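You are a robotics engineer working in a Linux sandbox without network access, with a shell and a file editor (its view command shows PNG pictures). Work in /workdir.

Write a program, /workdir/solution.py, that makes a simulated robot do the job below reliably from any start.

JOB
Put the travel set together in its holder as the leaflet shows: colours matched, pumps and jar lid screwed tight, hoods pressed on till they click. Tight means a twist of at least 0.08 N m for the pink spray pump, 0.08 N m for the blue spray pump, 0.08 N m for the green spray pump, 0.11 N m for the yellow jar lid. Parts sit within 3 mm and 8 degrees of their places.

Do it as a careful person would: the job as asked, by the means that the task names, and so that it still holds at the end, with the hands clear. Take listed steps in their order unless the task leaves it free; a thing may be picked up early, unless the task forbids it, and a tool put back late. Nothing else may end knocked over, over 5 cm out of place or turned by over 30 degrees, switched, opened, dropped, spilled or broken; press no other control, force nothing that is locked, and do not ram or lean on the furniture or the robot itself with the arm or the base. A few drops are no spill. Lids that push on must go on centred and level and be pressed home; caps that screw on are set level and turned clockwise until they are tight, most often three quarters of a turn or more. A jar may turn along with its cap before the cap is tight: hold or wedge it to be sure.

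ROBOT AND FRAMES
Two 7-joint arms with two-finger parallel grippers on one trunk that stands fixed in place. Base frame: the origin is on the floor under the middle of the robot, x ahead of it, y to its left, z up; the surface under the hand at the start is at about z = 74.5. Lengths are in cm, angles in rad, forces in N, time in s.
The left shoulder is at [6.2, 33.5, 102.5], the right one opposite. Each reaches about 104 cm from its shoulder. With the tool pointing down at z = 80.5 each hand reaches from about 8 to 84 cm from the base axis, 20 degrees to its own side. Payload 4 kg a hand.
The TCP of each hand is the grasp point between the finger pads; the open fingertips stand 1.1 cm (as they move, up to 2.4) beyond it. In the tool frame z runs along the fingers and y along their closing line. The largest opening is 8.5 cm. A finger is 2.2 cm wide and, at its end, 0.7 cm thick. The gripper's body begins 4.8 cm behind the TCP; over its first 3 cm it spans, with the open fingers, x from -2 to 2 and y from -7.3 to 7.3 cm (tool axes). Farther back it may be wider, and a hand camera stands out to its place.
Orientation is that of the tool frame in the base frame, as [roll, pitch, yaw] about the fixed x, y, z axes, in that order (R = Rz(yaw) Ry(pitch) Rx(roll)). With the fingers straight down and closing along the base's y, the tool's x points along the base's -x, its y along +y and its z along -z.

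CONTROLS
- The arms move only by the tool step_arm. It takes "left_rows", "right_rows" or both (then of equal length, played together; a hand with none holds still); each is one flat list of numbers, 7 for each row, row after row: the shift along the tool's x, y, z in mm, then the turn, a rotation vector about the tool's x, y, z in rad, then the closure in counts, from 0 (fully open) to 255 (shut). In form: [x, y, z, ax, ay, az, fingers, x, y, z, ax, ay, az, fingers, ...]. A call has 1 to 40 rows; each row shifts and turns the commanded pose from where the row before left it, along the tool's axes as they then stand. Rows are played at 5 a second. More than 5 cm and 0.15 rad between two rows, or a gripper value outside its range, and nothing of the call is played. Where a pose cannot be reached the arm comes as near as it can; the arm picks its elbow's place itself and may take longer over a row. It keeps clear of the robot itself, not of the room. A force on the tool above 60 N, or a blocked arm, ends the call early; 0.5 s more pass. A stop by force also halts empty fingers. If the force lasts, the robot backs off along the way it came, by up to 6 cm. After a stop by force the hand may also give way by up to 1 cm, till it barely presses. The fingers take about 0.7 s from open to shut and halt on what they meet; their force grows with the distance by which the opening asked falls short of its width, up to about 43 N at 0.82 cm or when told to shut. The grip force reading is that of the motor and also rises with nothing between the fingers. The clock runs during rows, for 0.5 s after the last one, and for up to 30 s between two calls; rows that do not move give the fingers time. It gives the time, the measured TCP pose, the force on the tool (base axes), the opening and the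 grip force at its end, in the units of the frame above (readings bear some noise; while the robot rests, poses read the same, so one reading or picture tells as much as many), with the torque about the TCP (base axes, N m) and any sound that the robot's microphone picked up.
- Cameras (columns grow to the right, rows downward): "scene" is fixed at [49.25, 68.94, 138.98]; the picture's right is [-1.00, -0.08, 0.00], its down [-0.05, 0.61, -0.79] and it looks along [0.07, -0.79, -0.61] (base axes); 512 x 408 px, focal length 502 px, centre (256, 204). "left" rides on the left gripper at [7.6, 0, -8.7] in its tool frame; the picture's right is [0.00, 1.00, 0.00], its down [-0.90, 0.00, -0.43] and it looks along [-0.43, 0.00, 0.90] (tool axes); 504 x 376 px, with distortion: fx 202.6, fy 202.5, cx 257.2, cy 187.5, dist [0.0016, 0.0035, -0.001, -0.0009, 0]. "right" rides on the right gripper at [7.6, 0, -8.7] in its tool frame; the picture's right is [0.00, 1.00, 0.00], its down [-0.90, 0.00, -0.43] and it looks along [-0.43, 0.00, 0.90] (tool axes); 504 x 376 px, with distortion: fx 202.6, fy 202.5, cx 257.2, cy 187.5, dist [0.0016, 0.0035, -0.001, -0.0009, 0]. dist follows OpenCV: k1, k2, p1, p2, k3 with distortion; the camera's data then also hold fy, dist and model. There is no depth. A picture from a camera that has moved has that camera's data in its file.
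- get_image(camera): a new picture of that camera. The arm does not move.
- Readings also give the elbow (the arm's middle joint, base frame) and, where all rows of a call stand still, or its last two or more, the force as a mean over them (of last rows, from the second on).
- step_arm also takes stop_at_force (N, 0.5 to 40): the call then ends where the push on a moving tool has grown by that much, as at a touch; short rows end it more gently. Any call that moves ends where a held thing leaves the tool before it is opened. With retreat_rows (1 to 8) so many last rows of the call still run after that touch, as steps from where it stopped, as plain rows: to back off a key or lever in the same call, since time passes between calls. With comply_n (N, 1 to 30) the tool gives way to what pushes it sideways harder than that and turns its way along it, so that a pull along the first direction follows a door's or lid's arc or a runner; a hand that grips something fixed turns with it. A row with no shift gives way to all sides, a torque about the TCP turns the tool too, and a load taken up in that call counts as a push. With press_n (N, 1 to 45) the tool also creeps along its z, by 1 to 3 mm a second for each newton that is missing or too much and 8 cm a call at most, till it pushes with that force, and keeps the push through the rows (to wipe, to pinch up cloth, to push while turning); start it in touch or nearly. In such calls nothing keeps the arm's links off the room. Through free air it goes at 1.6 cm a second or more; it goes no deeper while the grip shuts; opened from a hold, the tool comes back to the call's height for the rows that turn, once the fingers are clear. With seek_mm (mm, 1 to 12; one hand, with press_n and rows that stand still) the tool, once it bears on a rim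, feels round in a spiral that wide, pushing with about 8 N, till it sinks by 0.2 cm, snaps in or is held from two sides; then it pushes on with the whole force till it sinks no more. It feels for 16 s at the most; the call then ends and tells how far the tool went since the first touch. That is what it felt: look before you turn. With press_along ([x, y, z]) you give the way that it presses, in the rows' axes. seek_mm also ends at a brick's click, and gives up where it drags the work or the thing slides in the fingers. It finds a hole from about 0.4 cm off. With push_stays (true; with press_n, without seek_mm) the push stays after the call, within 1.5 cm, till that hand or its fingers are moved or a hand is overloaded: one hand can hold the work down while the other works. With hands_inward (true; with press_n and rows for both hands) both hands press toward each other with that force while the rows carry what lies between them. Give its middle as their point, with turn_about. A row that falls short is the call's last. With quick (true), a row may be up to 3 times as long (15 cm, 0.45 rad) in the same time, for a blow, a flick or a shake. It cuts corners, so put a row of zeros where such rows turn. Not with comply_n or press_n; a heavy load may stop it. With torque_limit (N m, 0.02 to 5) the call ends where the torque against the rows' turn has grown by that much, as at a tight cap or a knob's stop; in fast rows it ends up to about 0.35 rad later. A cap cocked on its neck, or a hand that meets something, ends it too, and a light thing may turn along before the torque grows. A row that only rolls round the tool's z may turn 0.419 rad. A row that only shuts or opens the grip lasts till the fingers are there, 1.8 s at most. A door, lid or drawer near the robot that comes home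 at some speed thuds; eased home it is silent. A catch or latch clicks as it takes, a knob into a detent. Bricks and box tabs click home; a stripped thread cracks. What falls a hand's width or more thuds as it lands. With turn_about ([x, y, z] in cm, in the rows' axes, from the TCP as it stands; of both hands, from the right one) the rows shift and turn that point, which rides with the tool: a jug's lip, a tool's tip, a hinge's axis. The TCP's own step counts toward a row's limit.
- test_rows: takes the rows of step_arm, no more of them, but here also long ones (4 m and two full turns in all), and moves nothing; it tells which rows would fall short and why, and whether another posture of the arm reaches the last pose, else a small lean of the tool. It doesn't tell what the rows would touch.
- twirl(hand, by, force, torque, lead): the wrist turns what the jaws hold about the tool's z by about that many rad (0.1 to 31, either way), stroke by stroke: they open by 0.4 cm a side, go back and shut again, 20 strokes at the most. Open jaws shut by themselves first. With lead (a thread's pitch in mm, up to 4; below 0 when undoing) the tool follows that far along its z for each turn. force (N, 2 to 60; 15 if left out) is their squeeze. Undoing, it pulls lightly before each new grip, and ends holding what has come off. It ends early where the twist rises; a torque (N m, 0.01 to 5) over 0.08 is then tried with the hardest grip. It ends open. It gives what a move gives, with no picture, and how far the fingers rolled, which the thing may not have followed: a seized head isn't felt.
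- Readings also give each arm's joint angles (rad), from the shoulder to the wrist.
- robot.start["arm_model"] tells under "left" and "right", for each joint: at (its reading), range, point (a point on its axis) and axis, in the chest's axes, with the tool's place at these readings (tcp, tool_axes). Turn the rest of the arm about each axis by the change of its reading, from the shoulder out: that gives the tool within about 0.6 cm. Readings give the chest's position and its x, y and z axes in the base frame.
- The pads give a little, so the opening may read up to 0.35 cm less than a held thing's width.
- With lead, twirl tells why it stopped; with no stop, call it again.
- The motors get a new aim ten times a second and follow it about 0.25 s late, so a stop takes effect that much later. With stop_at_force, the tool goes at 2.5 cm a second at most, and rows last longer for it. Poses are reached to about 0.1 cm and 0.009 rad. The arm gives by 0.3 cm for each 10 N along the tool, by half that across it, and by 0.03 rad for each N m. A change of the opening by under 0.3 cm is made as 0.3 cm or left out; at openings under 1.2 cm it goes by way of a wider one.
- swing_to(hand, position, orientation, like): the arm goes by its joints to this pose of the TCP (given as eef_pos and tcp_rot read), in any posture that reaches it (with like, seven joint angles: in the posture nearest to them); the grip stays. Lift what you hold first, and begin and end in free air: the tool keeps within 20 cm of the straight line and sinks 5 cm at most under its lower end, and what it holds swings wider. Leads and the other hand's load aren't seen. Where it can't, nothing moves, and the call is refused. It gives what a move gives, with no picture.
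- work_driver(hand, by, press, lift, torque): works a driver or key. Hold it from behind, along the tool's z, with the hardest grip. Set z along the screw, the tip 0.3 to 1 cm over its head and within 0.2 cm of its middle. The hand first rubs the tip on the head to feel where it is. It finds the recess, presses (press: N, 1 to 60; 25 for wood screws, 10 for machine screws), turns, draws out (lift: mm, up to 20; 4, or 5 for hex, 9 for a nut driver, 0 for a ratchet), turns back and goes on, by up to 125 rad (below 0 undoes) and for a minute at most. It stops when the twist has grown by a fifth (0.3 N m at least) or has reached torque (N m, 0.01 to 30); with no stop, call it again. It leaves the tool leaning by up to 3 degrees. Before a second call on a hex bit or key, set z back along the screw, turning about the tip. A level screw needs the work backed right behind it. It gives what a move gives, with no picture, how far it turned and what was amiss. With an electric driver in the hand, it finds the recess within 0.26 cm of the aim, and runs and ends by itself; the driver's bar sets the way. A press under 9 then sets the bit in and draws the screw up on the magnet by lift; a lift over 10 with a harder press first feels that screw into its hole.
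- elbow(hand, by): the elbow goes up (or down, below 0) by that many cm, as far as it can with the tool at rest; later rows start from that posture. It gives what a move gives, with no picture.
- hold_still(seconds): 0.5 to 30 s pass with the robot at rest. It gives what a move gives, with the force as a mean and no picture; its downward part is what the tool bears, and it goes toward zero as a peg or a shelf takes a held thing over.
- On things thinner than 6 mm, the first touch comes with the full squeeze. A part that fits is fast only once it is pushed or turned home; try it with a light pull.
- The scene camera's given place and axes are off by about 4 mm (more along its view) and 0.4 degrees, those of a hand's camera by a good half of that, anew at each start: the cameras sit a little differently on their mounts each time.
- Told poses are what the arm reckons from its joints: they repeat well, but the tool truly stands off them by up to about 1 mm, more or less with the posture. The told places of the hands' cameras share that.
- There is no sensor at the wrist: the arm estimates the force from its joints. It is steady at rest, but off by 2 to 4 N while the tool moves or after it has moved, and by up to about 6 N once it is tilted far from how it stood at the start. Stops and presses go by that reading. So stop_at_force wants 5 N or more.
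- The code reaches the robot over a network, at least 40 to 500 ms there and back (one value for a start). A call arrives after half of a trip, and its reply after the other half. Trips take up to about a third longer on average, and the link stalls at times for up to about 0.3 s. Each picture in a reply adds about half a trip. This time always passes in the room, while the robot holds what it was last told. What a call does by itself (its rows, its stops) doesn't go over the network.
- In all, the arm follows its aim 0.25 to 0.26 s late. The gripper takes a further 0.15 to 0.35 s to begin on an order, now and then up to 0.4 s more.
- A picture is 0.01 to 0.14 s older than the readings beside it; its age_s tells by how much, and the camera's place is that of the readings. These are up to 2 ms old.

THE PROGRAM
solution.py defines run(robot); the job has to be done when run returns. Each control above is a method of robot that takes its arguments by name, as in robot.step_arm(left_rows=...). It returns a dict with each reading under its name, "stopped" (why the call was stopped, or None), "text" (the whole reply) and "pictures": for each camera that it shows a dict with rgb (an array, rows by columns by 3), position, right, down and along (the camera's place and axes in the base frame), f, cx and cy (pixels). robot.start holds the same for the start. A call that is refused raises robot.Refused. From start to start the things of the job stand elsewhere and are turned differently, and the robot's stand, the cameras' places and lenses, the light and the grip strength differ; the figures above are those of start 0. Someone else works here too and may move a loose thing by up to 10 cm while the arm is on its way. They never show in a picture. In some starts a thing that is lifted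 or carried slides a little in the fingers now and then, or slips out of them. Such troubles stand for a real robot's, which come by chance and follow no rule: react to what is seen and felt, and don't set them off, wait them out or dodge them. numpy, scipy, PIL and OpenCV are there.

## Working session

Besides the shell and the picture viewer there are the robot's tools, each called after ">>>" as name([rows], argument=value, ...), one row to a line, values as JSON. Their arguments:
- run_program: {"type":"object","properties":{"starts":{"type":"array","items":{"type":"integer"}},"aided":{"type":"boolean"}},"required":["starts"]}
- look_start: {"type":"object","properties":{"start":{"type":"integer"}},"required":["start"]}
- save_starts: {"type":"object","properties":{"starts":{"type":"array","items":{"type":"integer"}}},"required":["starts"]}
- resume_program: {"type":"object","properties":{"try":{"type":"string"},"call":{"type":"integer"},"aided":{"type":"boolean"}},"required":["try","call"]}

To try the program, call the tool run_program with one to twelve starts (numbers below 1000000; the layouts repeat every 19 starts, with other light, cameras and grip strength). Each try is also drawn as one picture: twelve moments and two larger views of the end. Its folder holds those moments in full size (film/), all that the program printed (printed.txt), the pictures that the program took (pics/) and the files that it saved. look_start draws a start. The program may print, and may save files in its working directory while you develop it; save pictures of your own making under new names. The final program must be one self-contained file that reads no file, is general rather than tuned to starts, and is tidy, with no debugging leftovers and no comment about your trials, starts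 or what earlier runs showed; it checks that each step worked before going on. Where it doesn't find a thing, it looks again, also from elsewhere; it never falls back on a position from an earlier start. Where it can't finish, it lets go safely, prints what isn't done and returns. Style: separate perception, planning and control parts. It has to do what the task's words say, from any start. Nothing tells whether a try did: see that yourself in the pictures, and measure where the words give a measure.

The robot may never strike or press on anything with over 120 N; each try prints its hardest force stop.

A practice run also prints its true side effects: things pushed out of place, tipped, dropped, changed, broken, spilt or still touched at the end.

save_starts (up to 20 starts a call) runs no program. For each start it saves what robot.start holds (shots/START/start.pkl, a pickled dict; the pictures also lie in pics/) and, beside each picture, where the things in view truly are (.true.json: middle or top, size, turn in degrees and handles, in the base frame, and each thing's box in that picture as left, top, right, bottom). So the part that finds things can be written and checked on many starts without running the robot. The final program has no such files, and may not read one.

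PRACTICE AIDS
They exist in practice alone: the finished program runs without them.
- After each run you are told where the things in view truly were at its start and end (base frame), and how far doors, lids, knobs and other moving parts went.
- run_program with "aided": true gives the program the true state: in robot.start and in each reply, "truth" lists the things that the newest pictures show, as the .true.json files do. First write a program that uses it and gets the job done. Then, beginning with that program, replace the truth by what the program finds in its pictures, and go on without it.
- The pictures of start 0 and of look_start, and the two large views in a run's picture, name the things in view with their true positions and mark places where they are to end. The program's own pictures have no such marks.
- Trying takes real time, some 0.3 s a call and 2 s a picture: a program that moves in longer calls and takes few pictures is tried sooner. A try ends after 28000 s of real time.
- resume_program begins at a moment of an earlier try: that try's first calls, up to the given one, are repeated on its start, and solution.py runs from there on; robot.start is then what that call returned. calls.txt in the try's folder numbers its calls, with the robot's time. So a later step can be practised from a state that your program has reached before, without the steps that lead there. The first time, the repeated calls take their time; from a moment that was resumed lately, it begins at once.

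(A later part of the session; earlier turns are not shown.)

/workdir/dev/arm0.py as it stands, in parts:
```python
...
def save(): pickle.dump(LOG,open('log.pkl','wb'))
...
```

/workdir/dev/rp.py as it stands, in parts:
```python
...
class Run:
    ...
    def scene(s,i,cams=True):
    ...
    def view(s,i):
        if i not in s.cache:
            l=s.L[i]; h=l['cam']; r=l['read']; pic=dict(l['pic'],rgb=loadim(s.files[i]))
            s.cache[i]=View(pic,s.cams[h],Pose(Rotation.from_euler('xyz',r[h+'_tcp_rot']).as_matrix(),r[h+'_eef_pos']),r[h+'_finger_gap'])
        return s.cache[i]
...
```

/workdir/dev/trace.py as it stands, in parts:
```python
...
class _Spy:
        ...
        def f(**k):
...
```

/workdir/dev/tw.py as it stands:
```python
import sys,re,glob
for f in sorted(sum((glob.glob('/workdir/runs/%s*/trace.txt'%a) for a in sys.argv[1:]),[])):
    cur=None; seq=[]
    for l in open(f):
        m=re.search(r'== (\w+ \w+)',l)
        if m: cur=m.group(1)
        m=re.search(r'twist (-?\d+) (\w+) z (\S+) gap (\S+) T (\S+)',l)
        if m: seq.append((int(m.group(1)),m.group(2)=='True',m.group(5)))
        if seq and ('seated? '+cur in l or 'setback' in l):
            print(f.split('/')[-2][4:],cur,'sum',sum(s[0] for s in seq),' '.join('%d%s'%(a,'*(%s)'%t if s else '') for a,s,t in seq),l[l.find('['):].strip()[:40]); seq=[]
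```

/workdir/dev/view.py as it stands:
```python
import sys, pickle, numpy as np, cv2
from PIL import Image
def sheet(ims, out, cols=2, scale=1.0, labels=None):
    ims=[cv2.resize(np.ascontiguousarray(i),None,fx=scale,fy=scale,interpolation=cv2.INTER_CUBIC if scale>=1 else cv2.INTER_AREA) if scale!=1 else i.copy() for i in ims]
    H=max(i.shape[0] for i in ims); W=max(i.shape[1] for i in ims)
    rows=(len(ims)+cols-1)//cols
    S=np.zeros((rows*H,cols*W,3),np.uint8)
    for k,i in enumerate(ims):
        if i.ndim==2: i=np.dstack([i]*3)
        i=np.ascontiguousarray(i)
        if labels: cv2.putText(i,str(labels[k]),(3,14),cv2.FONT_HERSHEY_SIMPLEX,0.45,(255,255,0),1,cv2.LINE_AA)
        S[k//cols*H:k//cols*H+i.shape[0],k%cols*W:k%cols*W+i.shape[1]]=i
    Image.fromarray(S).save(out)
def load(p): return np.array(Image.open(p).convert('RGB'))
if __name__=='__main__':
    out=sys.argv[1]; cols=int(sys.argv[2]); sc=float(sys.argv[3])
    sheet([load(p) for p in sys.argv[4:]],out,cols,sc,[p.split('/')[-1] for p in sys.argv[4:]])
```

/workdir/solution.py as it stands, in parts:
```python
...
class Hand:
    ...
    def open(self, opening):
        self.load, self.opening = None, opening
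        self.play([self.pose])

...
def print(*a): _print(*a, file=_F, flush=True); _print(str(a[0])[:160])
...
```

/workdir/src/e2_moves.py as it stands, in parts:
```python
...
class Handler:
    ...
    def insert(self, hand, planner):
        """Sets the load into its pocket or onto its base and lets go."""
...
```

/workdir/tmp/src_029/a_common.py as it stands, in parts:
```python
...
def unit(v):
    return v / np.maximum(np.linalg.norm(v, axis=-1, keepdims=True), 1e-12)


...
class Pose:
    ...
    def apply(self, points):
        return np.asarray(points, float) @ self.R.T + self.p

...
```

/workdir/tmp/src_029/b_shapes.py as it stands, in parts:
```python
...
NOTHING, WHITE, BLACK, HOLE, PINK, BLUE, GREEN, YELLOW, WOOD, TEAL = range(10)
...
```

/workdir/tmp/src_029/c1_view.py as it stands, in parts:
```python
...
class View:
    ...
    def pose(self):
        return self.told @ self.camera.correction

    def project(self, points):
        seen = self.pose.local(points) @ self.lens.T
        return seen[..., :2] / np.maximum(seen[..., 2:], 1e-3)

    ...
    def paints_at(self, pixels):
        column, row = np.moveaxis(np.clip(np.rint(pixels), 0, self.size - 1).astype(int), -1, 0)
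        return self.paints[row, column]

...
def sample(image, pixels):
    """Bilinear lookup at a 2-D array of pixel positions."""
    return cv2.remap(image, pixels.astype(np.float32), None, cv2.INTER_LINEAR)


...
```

```bash
cd /workdir && cat > dev/last.py <<'EOF'
"""last hand-camera picture of each given run dir, as one sheet"""
import sys,glob; sys.path.insert(0,'/workdir/dev')
import numpy as np, cv2
from view import load
from PIL import Image
ims=[]
for d in sys.argv[1:]:
    fs=sorted((f for f in glob.glob(d+'/pics/*.png') if 'scene' not in f),key=lambda f:int(f.split('/')[-1].split('_')[0]))
    im=np.ascontiguousarray(load(fs[-2])[20:290,72:432]); im=np.clip(im*(170/np.percentile(im,75)),0,255).astype(np.uint8)
    cv2.putText(im,d.split('_')[-1],(4,16),0,0.55,(255,0,0),2); ims.append(im)
while len(ims)%4: ims.append(0*ims[0])
Image.fromarray(np.vstack([np.hstack(ims[i:i+4]) for i in range(0,len(ims),4)])).save('/workdir/tmp/a.png')
EOF
python dev/last.py runs/030_start* runs/029_start128; python dev/tw.py 030 | cut -c1-150 | awk '{print $1,$2,$3,$5,$(NF-2),$NF}' | paste - - - - | cut -c1-200
```

```text
start140 pink pump 789 -4.06] 0.7	start140 blue pump 744 -4.37] 0.6	start140 green pump 763 -4.35] 0.2	start140 yellow lid 569 -4.82] 0.9
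start142 pink pump 775 -4.77] 0.4	start142 green pump 784 -4.66] 0.6	start142 blue pump 800 -4.39] 0.8	start142 yellow lid 565 ] 0.3
start145 pink pump 757 -4.09] 0.4	start145 blue pump 754 ] 0.5	start145 green pump 757 -4.28] 0.5	start145 yellow lid 562 -4.74] 0.3
start147 pink pump 814 -4.45] 1.7	start147 blue pump 775 -4.52] 1.6	start147 green pump 761 -4.63] 1.0	start147 yellow lid 577 [-0.3 -4.
start150 pink pump 760 -4.16] 0.7	start150 blue pump 780 -4.01] 1.0	start150 green pump 743 -4.46] 1.4	start150 yellow lid 576 -5.33] 0.8
start156 pink pump 763 -5.05] 1.0	start156 blue pump 781 -4.99] 1.0	start156 green pump 814 -4.93] 0.6	start156 yellow lid 574 -4.64] 0.5
start164 pink pump 753 -4.58] 0.6	start164 blue pump 780 -4.52] 1.2	start164 green pump 800 -4.45] 0.8	start164 yellow lid 568 -4.96] 0.5
start169 pink pump 789 -4.54] 0.6	start169 blue pump 757 -4.11] 1.1	start169 green pump 780 -4.17] 0.3	start169 yellow lid 563 -4.82] 0.9
```

View /workdir/tmp/a.png

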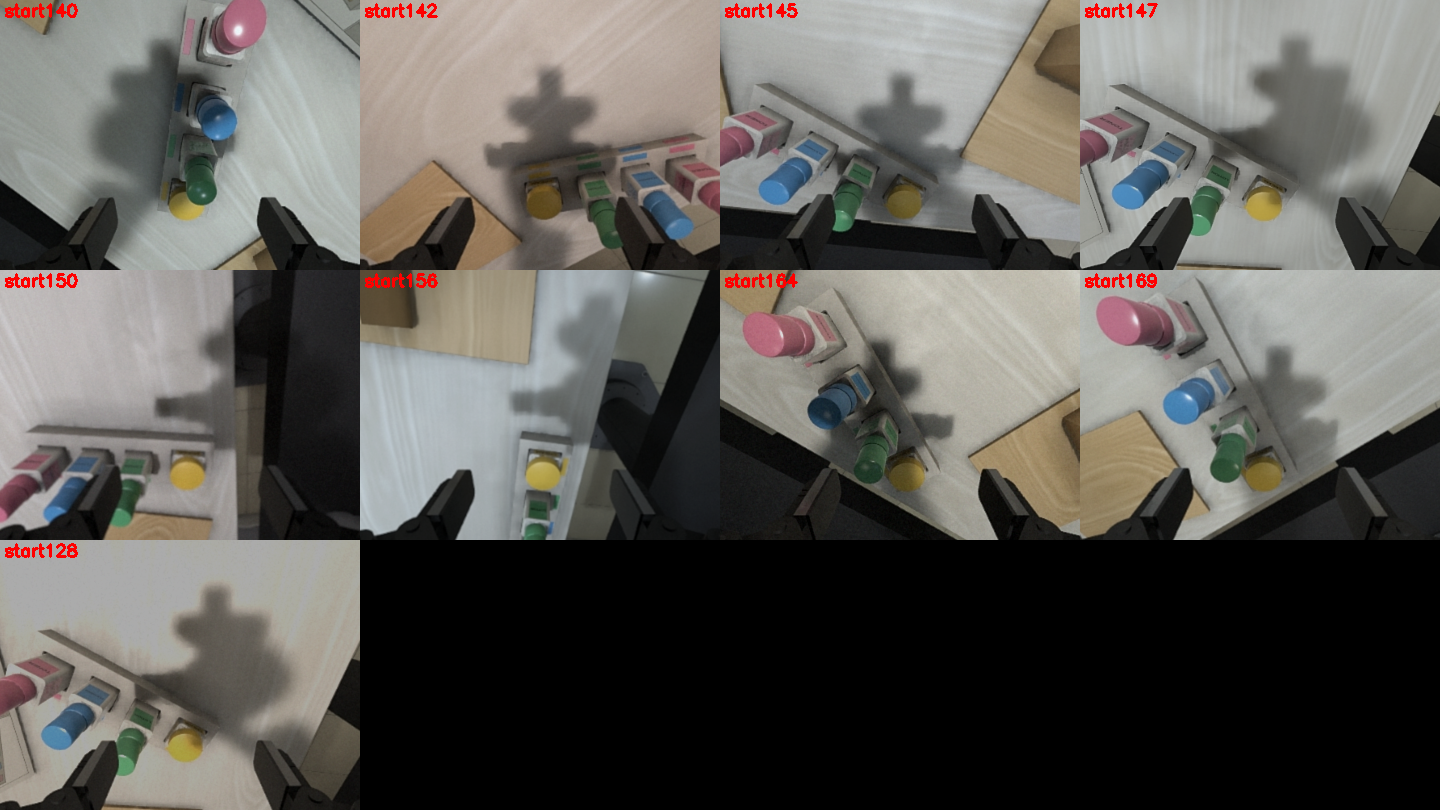

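```bash
cd /workdir && ls; ls tmp | grep -i "leaf" | head; python - <<'EOF'
import sys; sys.path.insert(0,'/workdir/dev')
from rp import *
from PIL import Image
best=[]
for name in ('030_start147','030_start142','029_start128','030_start140'):
    R=Run(name); S=R.scene(30); sh,P=S.leaflet
    ys=np.linspace(sh.middle[1]+22,sh.middle[1]-22,1320); zs=np.linspace(33,0,990)
    pts=P.apply(np.stack(np.broadcast_arrays(0*ys[None],ys[None],zs[:,None]),-1).reshape(-1,3)).reshape(990,1320,3)
    tot=np.zeros((990,1320,3)); wt=np.zeros((990,1320))+1e-9
    for i in range(0,len(R.L),2):
        l=R.L[i]; 
        if np.dot(l['pic']['along'],unit(P.apply(sh.middle)-l['pic']['position']))<0.45: continue
        v=R.view(i); px=v.project(pts); ok=v.paints_at(px)!=NOTHING
        d=pts-v.pose.p; r=np.linalg.norm(d,axis=-1); w=ok*(np.abs(d@P.R[:,0])/r**3*1000)**6
        tot+=sample(v.rgb,px)*w[...,None]; wt+=w; R.cache.clear()
    im=(tot/wt[...,None]); best.append(np.clip(im*(220/np.percentile(im,80)),0,255).astype(np.uint8)); break
Image.fromarray(best[0]).save('tmp/a.png')
EOF
```

```text
dev
pics
runs
shots
solution.py
src
start0
tmp
```

View /workdir/tmp/a.png

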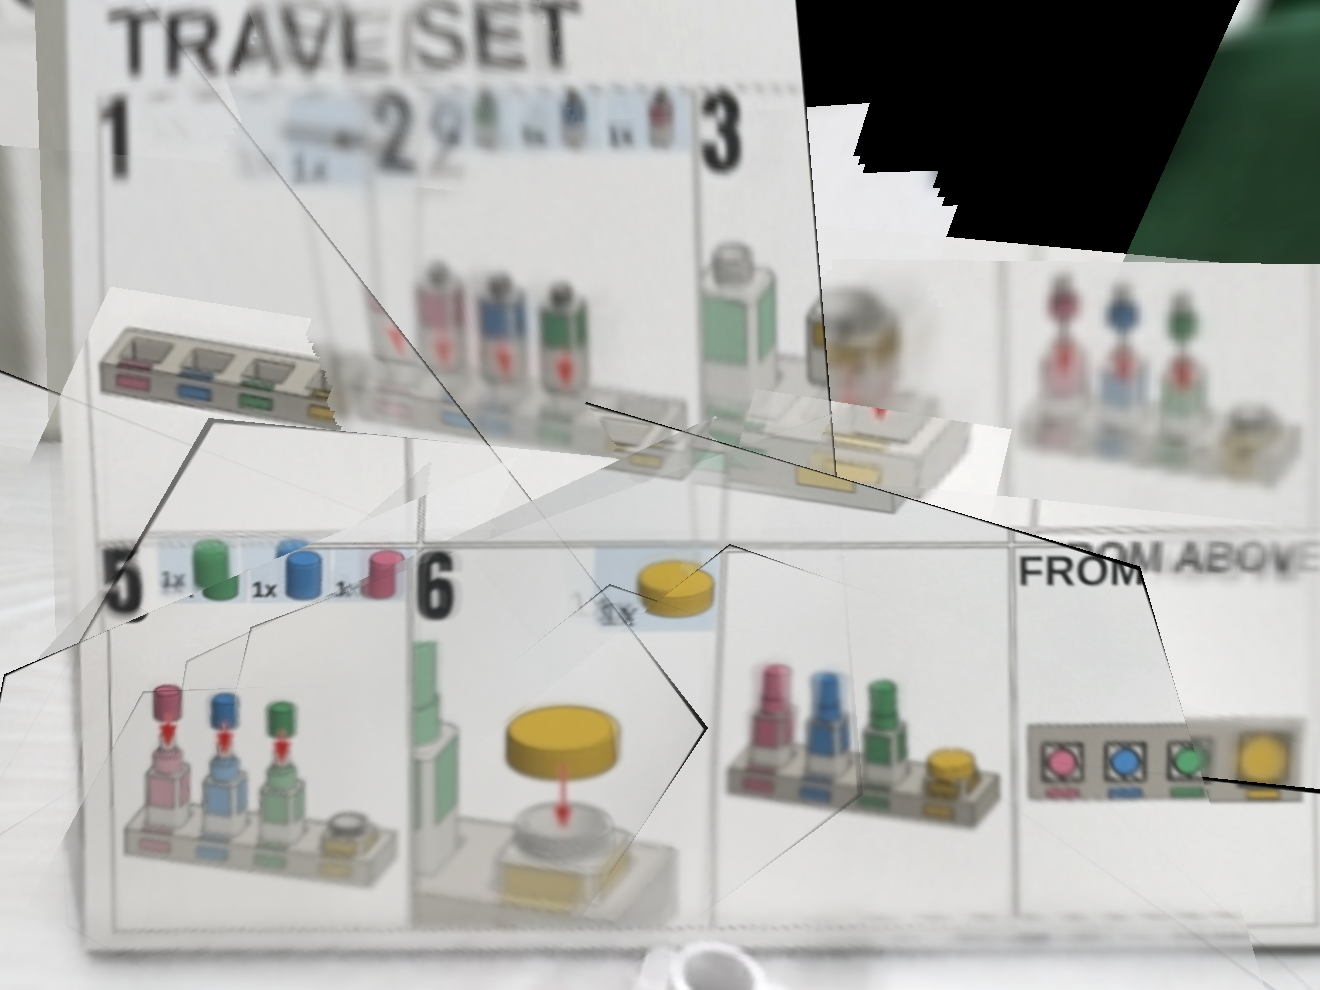

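```bash
cd /workdir && cat dev/mk.sh; dev/mk.sh; python -m pyflakes solution.py 2>&1 | head; grep -n -i "truth\|pickle\|open(\|debug\|start [0-9]\|trial\|TODO" solution.py | grep -v "hand.open\|self.open\|def open"; awk 'length>120' solution.py | wc -l; sed -n 1,110p solution.py; grep -n "#" solution.py | grep -v "# ====" | cut -c1-160
python - <<'EOF'
import ast,re
src=open('solution.py').read(); t=ast.parse(src)
names=[n.name for n in ast.walk(t) if isinstance(n,(ast.FunctionDef,ast.ClassDef))]+[x.id for n in t.body if isinstance(n,ast.Assign) for tg in n.targets for x in ast.walk(tg) if isinstance(x,ast.Name)]
print('unused:',[n for n in names if len(re.findall(r'\b'+n+r'\b',src))<2 and not n.startswith('__')])
EOF
```

```text
#!/bin/bash
# usage: mk.sh [suffix files]
cd /workdir; python - "$@" <<'P'
import glob,sys
open('solution.py','w').write('\n\n'.join(open(f).read() for f in sorted(glob.glob('src/*.py'))+sys.argv[1:]))
P
python -c "import ast;ast.parse(open('/workdir/solution.py').read())"; wc -l solution.py
2312 solution.py
python3.13: No module named pyflakes
0
"""Puts a travel set together in its holder with a two-armed robot.

The parts go in the leaflet's order: bottles, jar, pumps, hoods, lid. Each is found with the hands'
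cameras, taken in a grip that also fits its place, felt into that place, fastened and looked at again.

Perception  View, Model, refine, Scene: fit known shapes to the pictures and keep track of the things.
Planning    Kinematics, Terrain, Planner: choose hands, grips, routes and strokes.
Control     Hand, Handler: move the arms, checking each step by sight, touch and sound.
Job         The order of the steps, and taking the work up again after a setback.

Lengths are in cm, angles in rad, forces in N and torques in N m.
"""

import copy
import functools
import itertools
from dataclasses import dataclass

import cv2
import numpy as np
from scipy.spatial.transform import Rotation

# ======================================================================== geometry

X, Y, Z = np.eye(3)


def unit(v):
    return v / np.maximum(np.linalg.norm(v, axis=-1, keepdims=True), 1e-12)


def rot(vector):
    """Rotation matrix of a rotation vector."""
    return cv2.Rodrigues(np.asarray(vector, float))[0]


def rotvec(matrix):
    return Rotation.from_matrix(matrix).as_rotvec()


def angle_between(a, b):
    return float(np.arccos(np.clip(unit(a) @ unit(b), -1.0, 1.0)))


def turn_onto(a, b):
    """The smallest rotation that takes direction a to direction b."""
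    axis = np.cross(a, b)
    if np.linalg.norm(axis) < 1e-9:
        axis = np.cross(a, X if abs(a[0]) < 0.9 else Y)
    return rot(unit(axis) * angle_between(a, b))


def heading(angle):
    return np.array([np.cos(angle), np.sin(angle), 0.0])


class Pose:
    """A rigid transform: rotation matrix R and position p (cm)."""

    def __init__(self, R=np.eye(3), p=(0.0, 0.0, 0.0)):
        self.R = np.array(R, float)
        self.p = np.array(p, float)

    def __matmul__(self, other):
        return Pose(self.R @ other.R, self.R @ other.p + self.p)

    def apply(self, points):
        return np.asarray(points, float) @ self.R.T + self.p

    def local(self, points):
        return (np.asarray(points, float) - self.p) @ self.R

    def inverse(self):
        return Pose(self.R.T, -self.R.T @ self.p)

    def shifted(self, by):
        return Pose(self.R, self.p + by)

    def rolled(self, angle):
        """Turned about its own z."""
        return Pose(self.R @ rot(Z * angle), self.p)

    def toward(self, other, share):
        turn = rot(share * rotvec(self.R.T @ other.R))
        return Pose(self.R @ turn, self.p + share * (other.p - self.p))

    def gap_to(self, other):
        """Distance (cm) and angle (rad) to another pose."""
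        return (float(np.linalg.norm(other.p - self.p)),
                float(np.linalg.norm(rotvec(self.R.T @ other.R))))

    @property
    def axis(self):
        return self.R[:, 2]

    @property
    def yaw(self):
        return float(np.arctan2(self.R[1, 0], self.R[0, 0]))


def pointing_down(yaw, lean=0.0):
    """Tool axes with the camera's side toward yaw; a positive lean swings the fingers that way."""
    x = heading(yaw)
    return np.column_stack([x, np.cross(-Z, x), -Z]) @ rot(Y * lean)


# ======================================================================== shapes of things

NOTHING, WHITE, BLACK, HOLE, PINK, BLUE, GREEN, YELLOW, WOOD, TEAL = range(10)
COLOUR_NAMES = {PINK: "pink", BLUE: "blue", GREEN: "green", YELLOW: "yellow"}
291:    base: str             # the kind of thing that it sits on
292:    set_at: float         # its height over the base's origin when just set on
293:    home_at: float        # and when fastened
294:    slack: float          # how much higher it may be let go
295:    overrun: float        # how much deeper the fingers need room
296:    pinch_heights: tuple  # where on its main body the grip may be centred
297:    turns: float = 0.0    # the length of its thread
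1235:    INWARD_DRIFT = np.radians(36)  # how far the arm may let its elbow swing in from the highest place
1465:FINGERTIPS = np.array([0.95, 0.6])  # half the flat end of the shut fingers, less a margin
1889:# Along the pads, where a part may have slid, and across them.
unused: ['run']
```

>>> run_program(starts=[190,191,192,193,195,196,198,200,201,203,205,206])

```text
start 190: the program ran to its end; ended at 1439 s after 977 calls; force stops 0; side effects: none; picture: runs/031_start190/film.png
truly, at the start (base frame, cm): travel set holder middle [54.0, -9.0, 75.8], turned -96.0 degrees; pink travel bottle middle [44.2, 9.8, 78.7], turned 131.0 degrees; blue travel bottle middle [59.9, 9.9, 79.5], turned 178.0 degrees; green travel bottle middle [53.6, 10.0, 79.5], turned -66.0 degrees; yellow travel jar middle [59.2, 26.9, 77.4], turned 166.0 degrees; pink spray pump middle [41.7, -36.8, 75.8], turned -19.0 degrees; pink pump hood middle [54.1, -29.2, 76.6], turned -121.0 degrees; blue spray pump middle [53.2, -38.8, 76.6], turned -66.0 degrees; blue pump hood middle [50.1, -46.3, 76.6], turned -33.0 degrees; green spray pump middle [42.8, -42.7, 75.8], turned 104.0 degrees; green pump hood middle [46.6, -27.1, 75.7], turned -169.0 degrees; yellow jar lid middle [48.4, 19.9, 75.6], turned 31.0 degrees; pump rack middle [55.6, -38.5, 78.2], turned -83.0 degrees; bottle board middle [59.1, 17.8, 74.9], turned -98.0 degrees
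truly, at the end (base frame, cm): travel set holder middle [54.7, -9.1, 75.8], turned -99.0 degrees; pink travel bottle middle [56.1, -0.5, 79.2], turned -9.0 degrees; blue travel bottle middle [55.3, -5.8, 79.2], turned -99.0 degrees; green travel bottle middle [54.5, -11.1, 79.2], turned -10.0 degrees; yellow travel jar middle [53.5, -17.3, 77.1], turned -99.0 degrees; pink spray pump middle [56.1, -0.5, 80.9], turned 105.0 degrees; pink pump hood middle [56.1, -0.5, 85.1], turned -104.0 degrees; blue spray pump middle [55.3, -5.8, 80.9], turned -167.0 degrees; blue pump hood middle [55.3, -5.8, 85.1], turned -146.0 degrees; green spray pump middle [54.5, -11.1, 80.9], turned -135.0 degrees; green pump hood middle [54.5, -11.1, 85.1], turned 104.0 degrees; yellow jar lid middle [53.5, -17.3, 79.1], turned 139.0 degrees; pump rack middle [55.6, -38.5, 78.2], turned -83.0 degrees; teal face towel middle [76.6, -63.9, 76.5], its own corners [[82.7, -73.8, 75.9], [69.8, -64.0, 74.8], [69.3, -65.2, 78.6], [86.9, -54.8, 74.8]], 32% lying open
The travel set is complete.

start 191: the program ran to its end; ended at 1532 s after 994 calls; force stops 0; side effects: none; picture: runs/031_start191/film.png
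truly, at the start (base frame, cm): travel set holder middle [60.1, 1.2, 75.8], turned 42.0 degrees; pink travel bottle middle [67.3, 41.3, 78.7], turned -31.0 degrees; blue travel bottle middle [64.7, 20.4, 79.5], turned -5.0 degrees; green travel bottle middle [59.0, 38.9, 79.5], turned -72.0 degrees; yellow travel jar middle [42.9, 22.7, 76.6], turned -69.0 degrees; pink spray pump middle [40.7, -25.2, 75.8], turned -1.0 degrees; pink pump hood middle [59.3, -40.8, 76.6], turned -169.0 degrees; blue spray pump middle [44.6, -40.6, 75.8], turned -133.0 degrees; blue pump hood middle [64.4, -16.4, 75.8], turned 172.0 degrees; green spray pump middle [49.5, -17.8, 75.8], turned 123.0 degrees; green pump hood middle [53.2, -40.9, 76.6], turned -178.0 degrees; yellow jar lid middle [43.0, 38.8, 75.1], turned 80.0 degrees; bottle board middle [56.5, 29.0, 74.9], turned -90.0 degrees; pump rack middle [53.9, -30.9, 78.2], turned -86.0 degrees; travel set leaflet middle [89.6, 7.3, 87.8], turned -97.0 degrees
truly, at the end (base frame, cm): travel set holder middle [60.4, 1.0, 75.8], turned 41.0 degrees; pink travel bottle middle [54.0, -4.7, 79.2], turned 41.0 degrees; blue travel bottle middle [58.0, -1.2, 79.2], turned -139.0 degrees; green travel bottle middle [62.0, 2.4, 79.2], turned -139.0 degrees; yellow travel jar middle [66.7, 6.6, 77.1], turned 131.0 degrees; pink spray pump middle [54.0, -4.7, 80.9], turned -136.0 degrees; pink pump hood middle [54.0, -4.7, 85.1], turned -69.0 degrees; blue spray pump middle [58.0, -1.2, 80.9], turned 76.0 degrees; blue pump hood middle [58.0, -1.2, 85.1], turned -17.0 degrees; green spray pump middle [62.0, 2.4, 80.9], turned 58.0 degrees; green pump hood middle [62.0, 2.4, 85.1], turned 48.0 degrees; yellow jar lid middle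 [66.7, 6.6, 79.1], turned -82.0 degrees; pump rack middle [53.9, -30.9, 78.2], turned -86.0 degrees; bottle board middle [56.5, 29.0, 74.9], turned -90.0 degrees; teal face towel middle [76.6, -53.9, 76.5], its own corners [[82.7, -63.8, 75.9], [69.8, -54.0, 74.8], [69.3, -55.2, 78.6], [86.9, -44.8, 74.8]], 32% lying open
yellow lid: the yellow lid is no longer where it was
The travel set is complete.

start 192: the program ran to its end; ended at 1421 s after 919 calls; force stops 0; side effects: none; picture: runs/031_start192/film.png
truly, at the start (base frame, cm): travel set holder middle [52.4, 4.0, 75.8], turned -1.0 degrees; pink travel bottle middle [58.7, 12.4, 76.1], turned -145.0 degrees; blue travel bottle middle [38.1, 20.8, 78.7], turned 153.0 degrees; green travel bottle middle [32.6, 35.4, 78.7], turned -146.0 degrees; yellow travel jar middle [52.2, 22.8, 77.4], turned 30.0 degrees; pink spray pump middle [33.8, -21.7, 75.8], turned -29.0 degrees; pink pump hood middle [33.3, -39.7, 75.8], turned -47.0 degrees; blue spray pump middle [56.3, -36.1, 75.8], turned 179.0 degrees; blue pump hood middle [46.7, -29.5, 76.6], turned 104.0 degrees; green spray pump middle [30.2, -32.2, 75.8], turned 16.0 degrees; green pump hood middle [50.6, -13.8, 75.7], turned 177.0 degrees; yellow jar lid middle [44.2, 36.9, 75.7], turned 10.0 degrees; pump rack middle [47.4, -26.5, 78.2], turned -86.0 degrees; teal face towel middle [66.6, -53.9, 76.5], its own corners [[72.7, -63.8, 75.9], [59.8, -54.0, 74.8], [59.3, -55.2, 78.6], [76.9, -44.8, 74.8]], 32% lying open; bottle board middle [51.1, 27.1, 74.9], turned -65.0 degrees
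truly, at the end (base frame, cm): travel set holder middle [52.6, 4.0, 75.8], turned -1.0 degrees; pink travel bottle middle [43.9, 4.2, 79.2], turned -2.0 degrees; blue travel bottle middle [49.3, 4.1, 79.2], turned 87.0 degrees; green travel bottle middle [54.8, 4.0, 79.2], turned -1.0 degrees; yellow travel jar middle [60.9, 3.8, 77.1], turned -90.0 degrees; pink spray pump middle [43.9, 4.2, 80.9], turned -109.0 degrees; pink pump hood middle [43.9, 4.2, 85.1], turned -126.0 degrees; blue spray pump middle [49.3, 4.1, 80.9], turned -102.0 degrees; blue pump hood middle [49.3, 4.1, 85.1], turned 48.0 degrees; green spray pump middle [54.8, 4.0, 80.9], turned -122.0 degrees; green pump hood middle [54.8, 4.0, 85.1], turned -124.0 degrees; yellow jar lid middle [60.9, 3.8, 79.1], turned -90.0 degrees; teal face towel middle [66.6, -53.9, 76.5], its own corners [[72.7, -63.8, 75.9], [59.8, -54.0, 74.8], [59.3, -55.2, 78.6], [76.9, -44.8, 74.8]], 32% lying open; pump rack middle [47.4, -26.5, 78.2], turned -86.0 degrees; bottle board middle [51.1, 27.1, 74.9], turned -65.0 degrees
The travel set is complete.

start 193: the program ran to its end; ended at 1640 s after 1085 calls; force stops 0; side effects: none; picture: runs/031_start193/film.png
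truly, at the start (base frame, cm): travel set holder middle [54.8, 2.8, 75.8], turned 17.0 degrees; pink travel bottle middle [37.1, 33.3, 78.7], turned 33.0 degrees; blue travel bottle middle [62.7, 40.6, 78.7], turned 115.0 degrees; green travel bottle middle [48.8, 19.6, 79.5], turned 93.0 degrees; yellow travel jar middle [53.3, 43.0, 77.1], turned -10.0 degrees; pink spray pump middle [45.7, -28.6, 76.6], turned -4.0 degrees; pink pump hood middle [39.5, -35.2, 76.1], turned -111.0 degrees; blue spray pump middle [44.5, -20.5, 76.6], turned -113.0 degrees; blue pump hood middle [38.1, -20.2, 75.7], turned 84.0 degrees; green spray pump middle [37.3, -40.7, 75.8], turned -164.0 degrees; green pump hood middle [57.2, -37.2, 76.6], turned -49.0 degrees; yellow jar lid middle [59.3, 20.4, 75.8], turned 144.0 degrees; pump rack middle [50.0, -26.9, 78.2], turned -89.0 degrees; bottle board middle [50.8, 29.9, 74.9], turned -88.0 degrees; travel set leaflet middle [87.4, -6.3, 87.8], turned -97.0 degrees
truly, at the end (base frame, cm): travel set holder middle [55.1, 3.1, 75.8], turned 15.0 degrees; pink travel bottle middle [46.8, 0.8, 79.2], turned -166.0 degrees; blue travel bottle middle [52.0, 2.2, 79.2], turned 105.0 degrees; green travel bottle middle [57.2, 3.6, 79.2], turned 14.0 degrees; yellow travel jar middle [63.2, 5.3, 77.1], turned 105.0 degrees; pink spray pump middle [46.8, 0.8, 80.9], turned -80.0 degrees; pink pump hood middle [46.8, 0.8, 85.1], turned -86.0 degrees; blue spray pump middle [52.0, 2.2, 80.9], turned -150.0 degrees; blue pump hood middle [52.0, 2.2, 85.1], turned 135.0 degrees; green spray pump middle [57.2, 3.6, 80.9], turned -119.0 degrees; green pump hood middle [57.2, 3.6, 85.1], turned 32.0 degrees; yellow jar lid middle [63.2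, 5.3, 79.1], turned -126.0 degrees; bottle board middle [50.8, 29.9, 74.9], turned -88.0 degrees; teal face towel middle [71.6, -53.9, 76.5], its own corners [[77.7, -63.8, 75.9], [64.8, -54.0, 74.8], [64.3, -55.2, 78.6], [81.9, -44.8, 74.8]], 32% lying open; pump rack middle [50.0, -26.9, 78.2], turned -89.0 degrees
blue pump: the blue pump is no longer where it was
The travel set is complete.

start 195: the program ran to its end; ended at 1496 s after 928 calls; force stops 0; side effects: none; picture: runs/031_start195/film.png
truly, at the start (base frame, cm): travel set holder middle [39.8, -2.7, 75.8], turned -108.0 degrees; pink travel bottle middle [60.4, 30.2, 79.5], turned 15.0 degrees; blue travel bottle middle [39.6, 30.7, 78.7], turned -32.0 degrees; green travel bottle middle [45.8, 14.1, 79.5], turned 36.0 degrees; yellow travel jar middle [59.7, 19.2, 77.4], turned -162.0 degrees; pink spray pump middle [52.8, -19.7, 75.8], turned 50.0 degrees; pink pump hood middle [50.7, -36.4, 76.6], turned -149.0 degrees; blue spray pump middle [58.1, -21.7, 75.8], turned -129.0 degrees; blue pump hood middle [41.1, -33.3, 75.8], turned 121.0 degrees; green spray pump middle [44.0, -24.8, 75.8], turned 60.0 degrees; green pump hood middle [53.0, -44.4, 76.6], turned 172.0 degrees; yellow jar lid middle [38.5, 14.6, 75.1], turned 160.0 degrees; pump rack middle [54.9, -34.2, 78.2], turned -84.0 degrees; bottle board middle [52.8, 24.2, 74.9], turned -92.0 degrees
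truly, at the end (base frame, cm): travel set holder middle [40.0, -2.7, 75.8], turned -109.0 degrees; pink travel bottle middle [42.8, 5.5, 79.2], turned -20.0 degrees; blue travel bottle middle [41.1, 0.4, 79.2], turned -110.0 degrees; green travel bottle middle [39.4, -4.7, 79.2], turned -109.0 degrees; yellow travel jar middle [37.4, -10.6, 77.1], turned 159.0 degrees; pink spray pump middle [42.8, 5.5, 80.9], turned 15.0 degrees; pink pump hood middle [42.8, 5.5, 85.1], turned -90.0 degrees; blue spray pump middle [41.1, 0.4, 80.9], turned -39.0 degrees; blue pump hood middle [41.1, 0.4, 85.1], turned -42.0 degrees; green spray pump middle [39.4, -4.7, 80.9], turned -115.0 degrees; green pump hood middle [39.4, -4.7, 85.1], turned 10.0 degrees; yellow jar lid middle [37.4, -10.6, 79.1], turned -164.0 degrees; pump rack middle [54.9, -34.2, 78.2], turned -84.0 degrees; teal face towel middle [71.6, -58.9, 76.5], its own corners [[77.7, -68.8, 75.9], [64.8, -59.0, 74.8], [64.3, -60.2, 78.6], [81.9, -49.8, 74.8]], 32% lying open; bottle board middle [52.8, 24.2, 74.9], turned -92.0 degrees
blue hood: the blue hood is no longer where it was
The travel set is complete.

start 196: the program ran to its end; ended at 1508 s after 892 calls; force stops 0; side effects: none; picture: runs/031_start196/film.png
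truly, at the start (base frame, cm): travel set holder middle [52.4, 2.4, 75.8], turned 89.0 degrees; pink travel bottle middle [42.2, 17.0, 78.7], turned -149.0 degrees; blue travel bottle middle [65.0, 15.7, 78.7], turned -160.0 degrees; green travel bottle middle [63.0, 25.2, 79.5], turned 119.0 degrees; yellow travel jar middle [43.9, 39.6, 76.6], turned -33.0 degrees; pink spray pump middle [57.2, -25.2, 76.6], turned -72.0 degrees; pink pump hood middle [56.1, -16.9, 75.8], turned 24.0 degrees; blue spray pump middle [56.2, -44.0, 75.8], turned 116.0 degrees; blue pump hood middle [48.8, -37.3, 76.6], turned -120.0 degrees; green spray pump middle [57.1, -34.8, 76.6], turned 138.0 degrees; green pump hood middle [48.3, -16.6, 75.8], turned 106.0 degrees; yellow jar lid middle [47.2, 31.1, 75.9], turned 152.0 degrees; pump rack middle [58.4, -32.2, 78.2], turned -92.0 degrees; bottle board middle [56.5, 29.0, 74.9], turned -90.0 degrees; teal face towel middle [76.5, -54.0, 76.5], its own corners [[82.7, -63.8, 75.9], [69.8, -54.0, 74.8], [69.3, -55.2, 78.6], [86.9, -44.8, 74.8]], 32% lying open
truly, at the end (base frame, cm): travel set holder middle [52.7, 2.2, 75.8], turned 88.0 degrees; pink travel bottle middle [52.4, -6.4, 79.2], turned 88.0 degrees; blue travel bottle middle [52.6, -1.0, 79.2], turned 88.0 degrees; green travel bottle middle [52.8, 4.4, 79.2], turned -3.0 degrees; yellow travel jar middle [52.9, 10.6, 77.1], turned -1.0 degrees; pink spray pump middle [52.4, -6.4, 80.9], turned -79.0 degrees; pink pump hood middle [52.4, -6.4, 85.1], turned -35.0 degrees; blue spray pump middle [52.6, -1.0, 80.9], turned -177.0 degrees; blue pump hood middle [52.6, -1.0, 85.1], turned 119.0 degrees; green spray pump middle [52.8, 4.4, 80.9], turned 79.0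 degrees; green pump hood middle [52.8, 4.4, 85.1], turned -134.0 degrees; yellow jar lid middle [52.9, 10.6, 79.1], turned 92.0 degrees; pump rack middle [58.4, -32.2, 78.2], turned -92.0 degrees; bottle board middle [56.5, 29.0, 74.9], turned -90.0 degrees; teal face towel middle [76.5, -54.0, 76.5], its own corners [[82.7, -63.8, 75.9], [69.8, -54.0, 74.8], [69.3, -55.2, 78.6], [86.9, -44.8, 74.8]], 32% lying open
The travel set is complete.

start 198: the program ran to its end; ended at 1887 s after 988 calls; force stops 0; side effects: none; picture: runs/031_start198/film.png
truly, at the start (base frame, cm): travel set holder middle [56.7, -1.8, 75.8], turned -171.0 degrees; pink travel bottle middle [37.7, 29.3, 76.1], turned -117.0 degrees; blue travel bottle middle [40.9, 10.2, 76.1], turned 26.0 degrees; green travel bottle middle [63.4, 37.3, 78.7], turned 109.0 degrees; yellow travel jar middle [57.5, 14.5, 77.4], turned -119.0 degrees; pink spray pump middle [57.9, -14.3, 75.8], turned -112.0 degrees; pink pump hood middle [37.3, -23.0, 75.8], turned -105.0 degrees; blue spray pump middle [50.2, -48.5, 75.8], turned -77.0 degrees; blue pump hood middle [37.0, -35.5, 75.8], turned -147.0 degrees; green spray pump middle [45.7, -21.3, 75.8], turned -10.0 degrees; green pump hood middle [38.5, -42.9, 75.8], turned -48.0 degrees; yellow jar lid middle [59.0, 23.0, 75.9], turned -18.0 degrees; pump rack middle [51.5, -34.0, 78.2], turned -90.0 degrees; bottle board middle [54.8, 22.3, 74.9], turned -95.0 degrees
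truly, at the end (base frame, cm): travel set holder middle [56.8, -1.8, 75.8], turned -171.0 degrees; pink travel bottle middle [65.4, -0.4, 79.2], turned 99.0 degrees; blue travel bottle middle [60.1, -1.3, 79.2], turned 8.0 degrees; green travel bottle middle [54.7, -2.1, 79.2], turned -81.0 degrees; yellow travel jar middle [48.6, -3.1, 77.1], turned 9.0 degrees; pink spray pump middle [65.4, -0.4, 80.9], turned -46.0 degrees; pink pump hood middle [65.4, -0.4, 85.1], turned -104.0 degrees; blue spray pump middle [60.1, -1.3, 80.9], turned 58.0 degrees; blue pump hood middle [60.1, -1.3, 85.1], turned -116.0 degrees; green spray pump middle [54.7, -2.1, 80.9], turned -150.0 degrees; green pump hood middle [54.7, -2.1, 85.1], turned 6.0 degrees; yellow jar lid middle [48.6, -3.1, 79.1], turned 99.0 degrees; pump rack middle [51.5, -34.0, 78.2], turned -90.0 degrees; teal face towel middle [71.6, -58.9, 76.5], its own corners [[77.7, -68.8, 75.9], [64.8, -59.0, 74.8], [64.3, -60.2, 78.6], [81.9, -49.8, 74.8]], 32% lying open; bottle board middle [54.8, 22.3, 74.9], turned -95.0 degrees
pink bottle: the pink bottle is no longer where it was
The travel set is complete.

start 200: the program ran to its end; ended at 1572 s after 916 calls; force stops 0; side effects: none; picture: runs/031_start200/film.png
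truly, at the start (base frame, cm): travel set holder middle [58.5, 2.5, 75.8], turned -4.0 degrees; pink travel bottle middle [64.1, 28.2, 79.5], turned -117.0 degrees; blue travel bottle middle [58.0, 35.5, 79.5], turned -135.0 degrees; green travel bottle middle [56.4, 25.2, 79.5], turned 120.0 degrees; yellow travel jar middle [59.0, 12.4, 76.6], turned -176.0 degrees; pink spray pump middle [42.6, -39.6, 75.8], turned 66.0 degrees; pink pump hood middle [63.8, -34.5, 76.6], turned 101.0 degrees; blue spray pump middle [41.9, -34.8, 75.8], turned -126.0 degrees; blue pump hood middle [52.1, -39.9, 76.6], turned -132.0 degrees; green spray pump middle [60.2, -21.3, 75.7], turned 94.0 degrees; green pump hood middle [44.7, -29.0, 75.7], turned 89.0 degrees; yellow jar lid middle [51.1, 17.4, 75.1], turned 79.0 degrees; pump rack middle [56.3, -35.3, 78.2], turned -90.0 degrees; bottle board middle [60.1, 30.3, 74.9], turned -117.0 degrees
truly, at the end (base frame, cm): travel set holder middle [59.1, 3.6, 75.8], turned -10.0 degrees; pink travel bottle middle [50.6, 5.2, 79.2], turned -100.0 degrees; blue travel bottle middle [55.9, 4.2, 79.2], turned 169.0 degrees; green travel bottle middle [61.3, 3.2, 79.2], turned 170.0 degrees; yellow travel jar middle [67.3, 2.1, 77.1], turned -102.0 degrees; pink spray pump middle [50.6, 5.2, 80.9], turned -97.0 degrees; pink pump hood middle [50.6, 5.2, 85.1], turned 59.0 degrees; blue spray pump middle [55.9, 4.2, 80.9], turned -103.0 degrees; blue pump hood middle [55.9, 4.2, 85.1], turned 176.0 degrees; green spray pump middle [61.3, 3.2, 80.9], turned 49.0 degrees; green pump hood middle [61.3, 3.2, 85.1], turned -27.0 degrees; yellow jar lid middle [67.3, 2.1, 79.1], turned -42.0 degrees; pump rack middle [56.3, -35.3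, 78.2], turned -90.0 degrees; bottle board middle [60.1, 30.3, 74.9], turned -117.0 degrees; teal face towel middle [76.6, -58.9, 76.5], its own corners [[82.7, -68.8, 75.9], [69.8, -59.0, 74.8], [69.3, -60.2, 78.6], [86.9, -49.8, 74.8]], 32% lying open
blue bottle: the blue bottle slipped out of the fingers
blue bottle: the blue bottle is no longer where it was
The travel set is complete.

start 201: the program ran to its end; ended at 1450 s after 981 calls; force stops 0; side effects: none; picture: runs/031_start201/film.png
truly, at the start (base frame, cm): travel set holder middle [46.3, -13.7, 75.8], turned -15.0 degrees; pink travel bottle middle [46.3, 13.9, 79.5], turned 15.0 degrees; blue travel bottle middle [45.4, 3.6, 78.7], turned -161.0 degrees; green travel bottle middle [35.7, 26.3, 79.5], turned 123.0 degrees; yellow travel jar middle [27.4, 0.7, 76.6], turned 63.0 degrees; pink spray pump middle [45.4, -35.5, 76.6], turned 98.0 degrees; pink pump hood middle [30.8, -45.4, 75.8], turned -107.0 degrees; blue spray pump middle [29.0, -34.5, 75.8], turned -80.0 degrees; blue pump hood middle [48.7, -45.8, 76.6], turned -48.0 degrees; green spray pump middle [41.0, -49.5, 75.8], turned 13.0 degrees; green pump hood middle [40.3, -42.2, 76.6], turned -136.0 degrees; yellow jar lid middle [29.5, 18.3, 75.1], turned -70.0 degrees; pump rack middle [47.2, -42.9, 78.2], turned -61.0 degrees; bottle board middle [43.4, 16.7, 74.9], turned -81.0 degrees; teal face towel middle [61.6, -68.9, 76.5], its own corners [[67.7, -78.8, 75.9], [54.8, -69.0, 74.8], [54.3, -70.2, 78.6], [71.9, -59.8, 74.8]], 32% lying open; travel set leaflet middle [75.2, -3.8, 87.8], turned -99.0 degrees
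truly, at the end (base frame, cm): travel set holder middle [46.8, -13.8, 75.8], turned -15.0 degrees; pink travel bottle middle [38.5, -11.4, 79.2], turned -15.0 degrees; blue travel bottle middle [43.7, -12.9, 79.2], turned -105.0 degrees; green travel bottle middle [48.9, -14.3, 79.2], turned -105.0 degrees; yellow travel jar middle [54.8, -16.0, 77.1], turned -15.0 degrees; pink spray pump middle [38.5, -11.4, 80.9], turned -141.0 degrees; pink pump hood middle [38.5, -11.4, 85.1], turned 31.0 degrees; blue spray pump middle [43.7, -12.9, 80.9], turned -92.0 degrees; blue pump hood middle [43.7, -12.9, 85.1], turned -84.0 degrees; green spray pump middle [48.9, -14.3, 80.9], turned 158.0 degrees; green pump hood middle [48.9, -14.3, 85.1], turned 161.0 degrees; yellow jar lid middle [54.8, -16.0, 79.1], turned -117.0 degrees; pump rack middle [47.3, -42.9, 78.2], turned -61.0 degrees; teal face towel middle [61.6, -68.9, 76.5], its own corners [[67.7, -78.8, 75.9], [54.8, -69.0, 74.8], [54.3, -70.2, 78.6], [71.9, -59.8, 74.8]], 32% lying open
pink pump: the pink pump slipped out of the fingers
green pump: the green pump is no longer where it was
The travel set is complete.

start 203: the program ran to its end; ended at 1753 s after 1198 calls; force stops 0; side effects: none; picture: runs/031_start203/film.png
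truly, at the start (base frame, cm): travel set holder middle [44.3, -2.7, 75.8], turned 36.0 degrees; pink travel bottle middle [36.7, 33.4, 79.5], turned -28.0 degrees; blue travel bottle middle [28.2, 13.2, 78.7], turned -174.0 degrees; green travel bottle middle [39.2, 21.4, 79.5], turned 79.0 degrees; yellow travel jar middle [39.4, 10.9, 77.2], turned -52.0 degrees; pink spray pump middle [45.9, -21.1, 75.8], turned -96.0 degrees; pink pump hood middle [29.3, -29.9, 75.8], turned -127.0 degrees; blue spray pump middle [41.5, -37.2, 76.6], turned -107.0 degrees; blue pump hood middle [53.1, -45.8, 75.8], turned -22.0 degrees; green spray pump middle [36.8, -47.2, 75.8], turned -35.0 degrees; green pump hood middle [32.4, -22.5, 75.8], turned 69.0 degrees; yellow jar lid middle [47.1, 14.7, 75.9], turned 147.0 degrees; pump rack middle [45.1, -32.7, 78.2], turned -83.0 degrees; teal face towel middle [61.5, -59.0, 76.5], its own corners [[67.7, -68.8, 75.9], [54.8, -59.0, 74.8], [54.3, -60.2, 78.6], [71.9, -49.8, 74.8]], 32% lying open; bottle board middle [42.0, 22.9, 74.9], turned -93.0 degrees; travel set leaflet middle [75.9, -11.3, 87.8], turned -77.0 degrees
truly, at the end (base frame, cm): travel set holder middle [44.5, -2.5, 75.8], turned 35.0 degrees; pink travel bottle middle [37.5, -7.6, 79.2], turned -55.0 degrees; blue travel bottle middle [41.9, -4.4, 79.2], turned 35.0 degrees; green travel bottle middle [46.3, -1.3, 79.2], turned -54.0 degrees; yellow travel jar middle [51.3, 2.3, 77.1], turned -57.0 degrees; pink spray pump middle [37.5, -7.6, 80.9], turned 21.0 degrees; pink pump hood middle [37.5, -7.6, 85.1], turned -104.0 degrees; blue spray pump middle [41.9, -4.4, 80.9], turned -21.0 degrees; blue pump hood middle [41.9, -4.4, 85.1], turned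 102.0 degrees; green spray pump middle [46.3, -1.3, 80.9], turned -62.0 degrees; green pump hood middle [46.3, -1.3, 85.1], turned 154.0 degrees; yellow jar lid middle [51.3, 2.3, 79.1], turned -88.0 degrees; teal face towel middle [61.5, -59.0, 76.5], its own corners [[67.7, -68.8, 75.9], [54.8, -59.0, 74.8], [54.3, -60.2, 78.6], [71.9, -49.8, 74.8]], 32% lying open; pump rack middle [45.1, -32.7, 78.2], turned -83.0 degrees; bottle board middle [42.0, 22.9, 74.9], turned -93.0 degrees
pink pump: the pink pump is no longer where it was
blue pump: the blue pump slipped out of the fingers
green pump: no grip takes the green pump to its place
The travel set is complete.

start 205: the program ran to its end; ended at 1623 s after 995 calls; force stops 0; side effects: none; picture: runs/031_start205/film.png
truly, at the start (base frame, cm): travel set holder middle [58.5, 6.9, 75.8], turned -168.0 degrees; pink travel bottle middle [53.7, 42.3, 78.7], turned 177.0 degrees; blue travel bottle middle [45.0, 24.0, 78.7], turned 156.0 degrees; green travel bottle middle [63.8, 19.6, 79.5], turned 72.0 degrees; yellow travel jar middle [45.5, 30.6, 77.1], turned -159.0 degrees; pink spray pump middle [68.1, -13.3, 75.8], turned 44.0 degrees; pink pump hood middle [56.4, -41.3, 75.8], turned 169.0 degrees; blue spray pump middle [46.8, -20.0, 75.8], turned -4.0 degrees; blue pump hood middle [58.7, -28.2, 76.6], turned -110.0 degrees; green spray pump middle [60.6, -33.7, 76.6], turned 3.0 degrees; green pump hood middle [47.4, -26.3, 75.7], turned 103.0 degrees; yellow jar lid middle [54.3, 18.4, 75.9], turned 88.0 degrees; pump rack middle [58.5, -25.1, 78.2], turned -86.0 degrees; bottle board middle [56.4, 27.7, 74.9], turned -95.0 degrees
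truly, at the end (base frame, cm): travel set holder middle [58.7, 6.9, 75.8], turned -168.0 degrees; pink travel bottle middle [67.2, 8.7, 79.2], turned 101.0 degrees; blue travel bottle middle [61.9, 7.5, 79.2], turned 101.0 degrees; green travel bottle middle [56.7, 6.4, 79.2], turned 12.0 degrees; yellow travel jar middle [50.6, 5.1, 77.1], turned -170.0 degrees; pink spray pump middle [67.2, 8.7, 80.9], turned 138.0 degrees; pink pump hood middle [67.2, 8.7, 85.1], turned 146.0 degrees; blue spray pump middle [61.9, 7.5, 80.9], turned -42.0 degrees; blue pump hood middle [61.9, 7.5, 85.1], turned -89.0 degrees; green spray pump middle [56.7, 6.4, 80.9], turned 155.0 degrees; green pump hood middle [56.7, 6.4, 85.1], turned -60.0 degrees; yellow jar lid middle [50.6, 5.1, 79.1], turned -42.0 degrees; bottle board middle [56.4, 27.7, 74.9], turned -95.0 degrees; teal face towel middle [76.6, -53.9, 76.5], its own corners [[82.7, -63.8, 75.9], [69.8, -54.0, 74.8], [69.3, -55.2, 78.6], [86.9, -44.8, 74.8]], 32% lying open; pump rack middle [58.6, -25.1, 78.2], turned -86.0 degrees
blue bottle: the blue bottle is no longer where it was
blue hood: the blue hood is no longer where it was
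The travel set is complete.

start 206: the program ran to its end; ended at 1459 s after 940 calls; force stops 0; side effects: none; picture: runs/031_start206/film.png
truly, at the start (base frame, cm): travel set holder middle [34.0, 0.4, 75.8], turned -93.0 degrees; pink travel bottle middle [39.1, 17.3, 78.7], turned -177.0 degrees; blue travel bottle middle [50.8, 41.4, 79.5], turned 96.0 degrees; green travel bottle middle [28.4, 16.8, 78.7], turned 75.0 degrees; yellow travel jar middle [29.5, 42.4, 76.6], turned -138.0 degrees; pink spray pump middle [33.1, -17.3, 76.6], turned 166.0 degrees; pink pump hood middle [33.9, -32.0, 76.6], turned -6.0 degrees; blue spray pump middle [32.3, -27.4, 76.6], turned -171.0 degrees; blue pump hood middle [41.9, -34.8, 76.6], turned -15.0 degrees; green spray pump middle [45.6, -40.9, 75.8], turned -99.0 degrees; green pump hood middle [40.2, -13.9, 75.7], turned -6.0 degrees; yellow jar lid middle [49.5, 35.5, 75.9], turned -30.0 degrees; pump rack middle [42.8, -27.9, 78.2], turned -97.0 degrees; teal face towel middle [61.6, -53.9, 76.5], its own corners [[67.7, -63.8, 75.9], [54.8, -54.0, 74.8], [54.3, -55.2, 78.6], [71.9, -44.8, 74.8]], 32% lying open; bottle board middle [45.4, 31.7, 74.9], turned -90.0 degrees; travel set leaflet middle [77.3, 0.1, 87.8], turned -81.0 degrees
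truly, at the end (base frame, cm): travel set holder middle [34.1, 0.4, 75.8], turned -93.0 degrees; pink travel bottle middle [34.6, 9.1, 79.2], turned -4.0 degrees; blue travel bottle middle [34.3, 3.7, 79.2], turned -4.0 degrees; green travel bottle middle [34.0, -1.7, 79.2], turned 177.0 degrees; yellow travel jar middle [33.6, -7.9, 77.1], turned -92.0 degrees; pink spray pump middle [34.6, 9.1, 80.9], turned -23.0 degrees; pink pump hood middle [34.6, 9.1, 85.1], turned -30.0 degrees; blue spray pump middle [34.3, 3.7, 80.9], turned -14.0 degrees; blue pump hood middle [34.3, 3.7, 85.1], turned 115.0 degrees; green spray pump middle [34.0, -1.7, 80.9], turned 34.0 degrees; green pump hood middle [34.0, -1.7, 85.1], turned 75.0 degrees; yellow jar lid middle [33.6, -7.9, 79.1], turned 151.0 degrees; teal face towel middle [61.6, -53.9, 76.5], its own corners [[67.7, -63.8, 75.9], [54.8, -54.0, 74.8], [54.3, -55.2, 78.6], [71.9, -44.8, 74.8]], 32% lying open; bottle board middle [45.4, 31.7, 74.9], turned -90.0 degrees; pump rack middle [42.8, -27.9, 78.2], turned -97.0 degrees
yellow jar: the yellow jar slipped out of the fingers
The travel set is complete.
```

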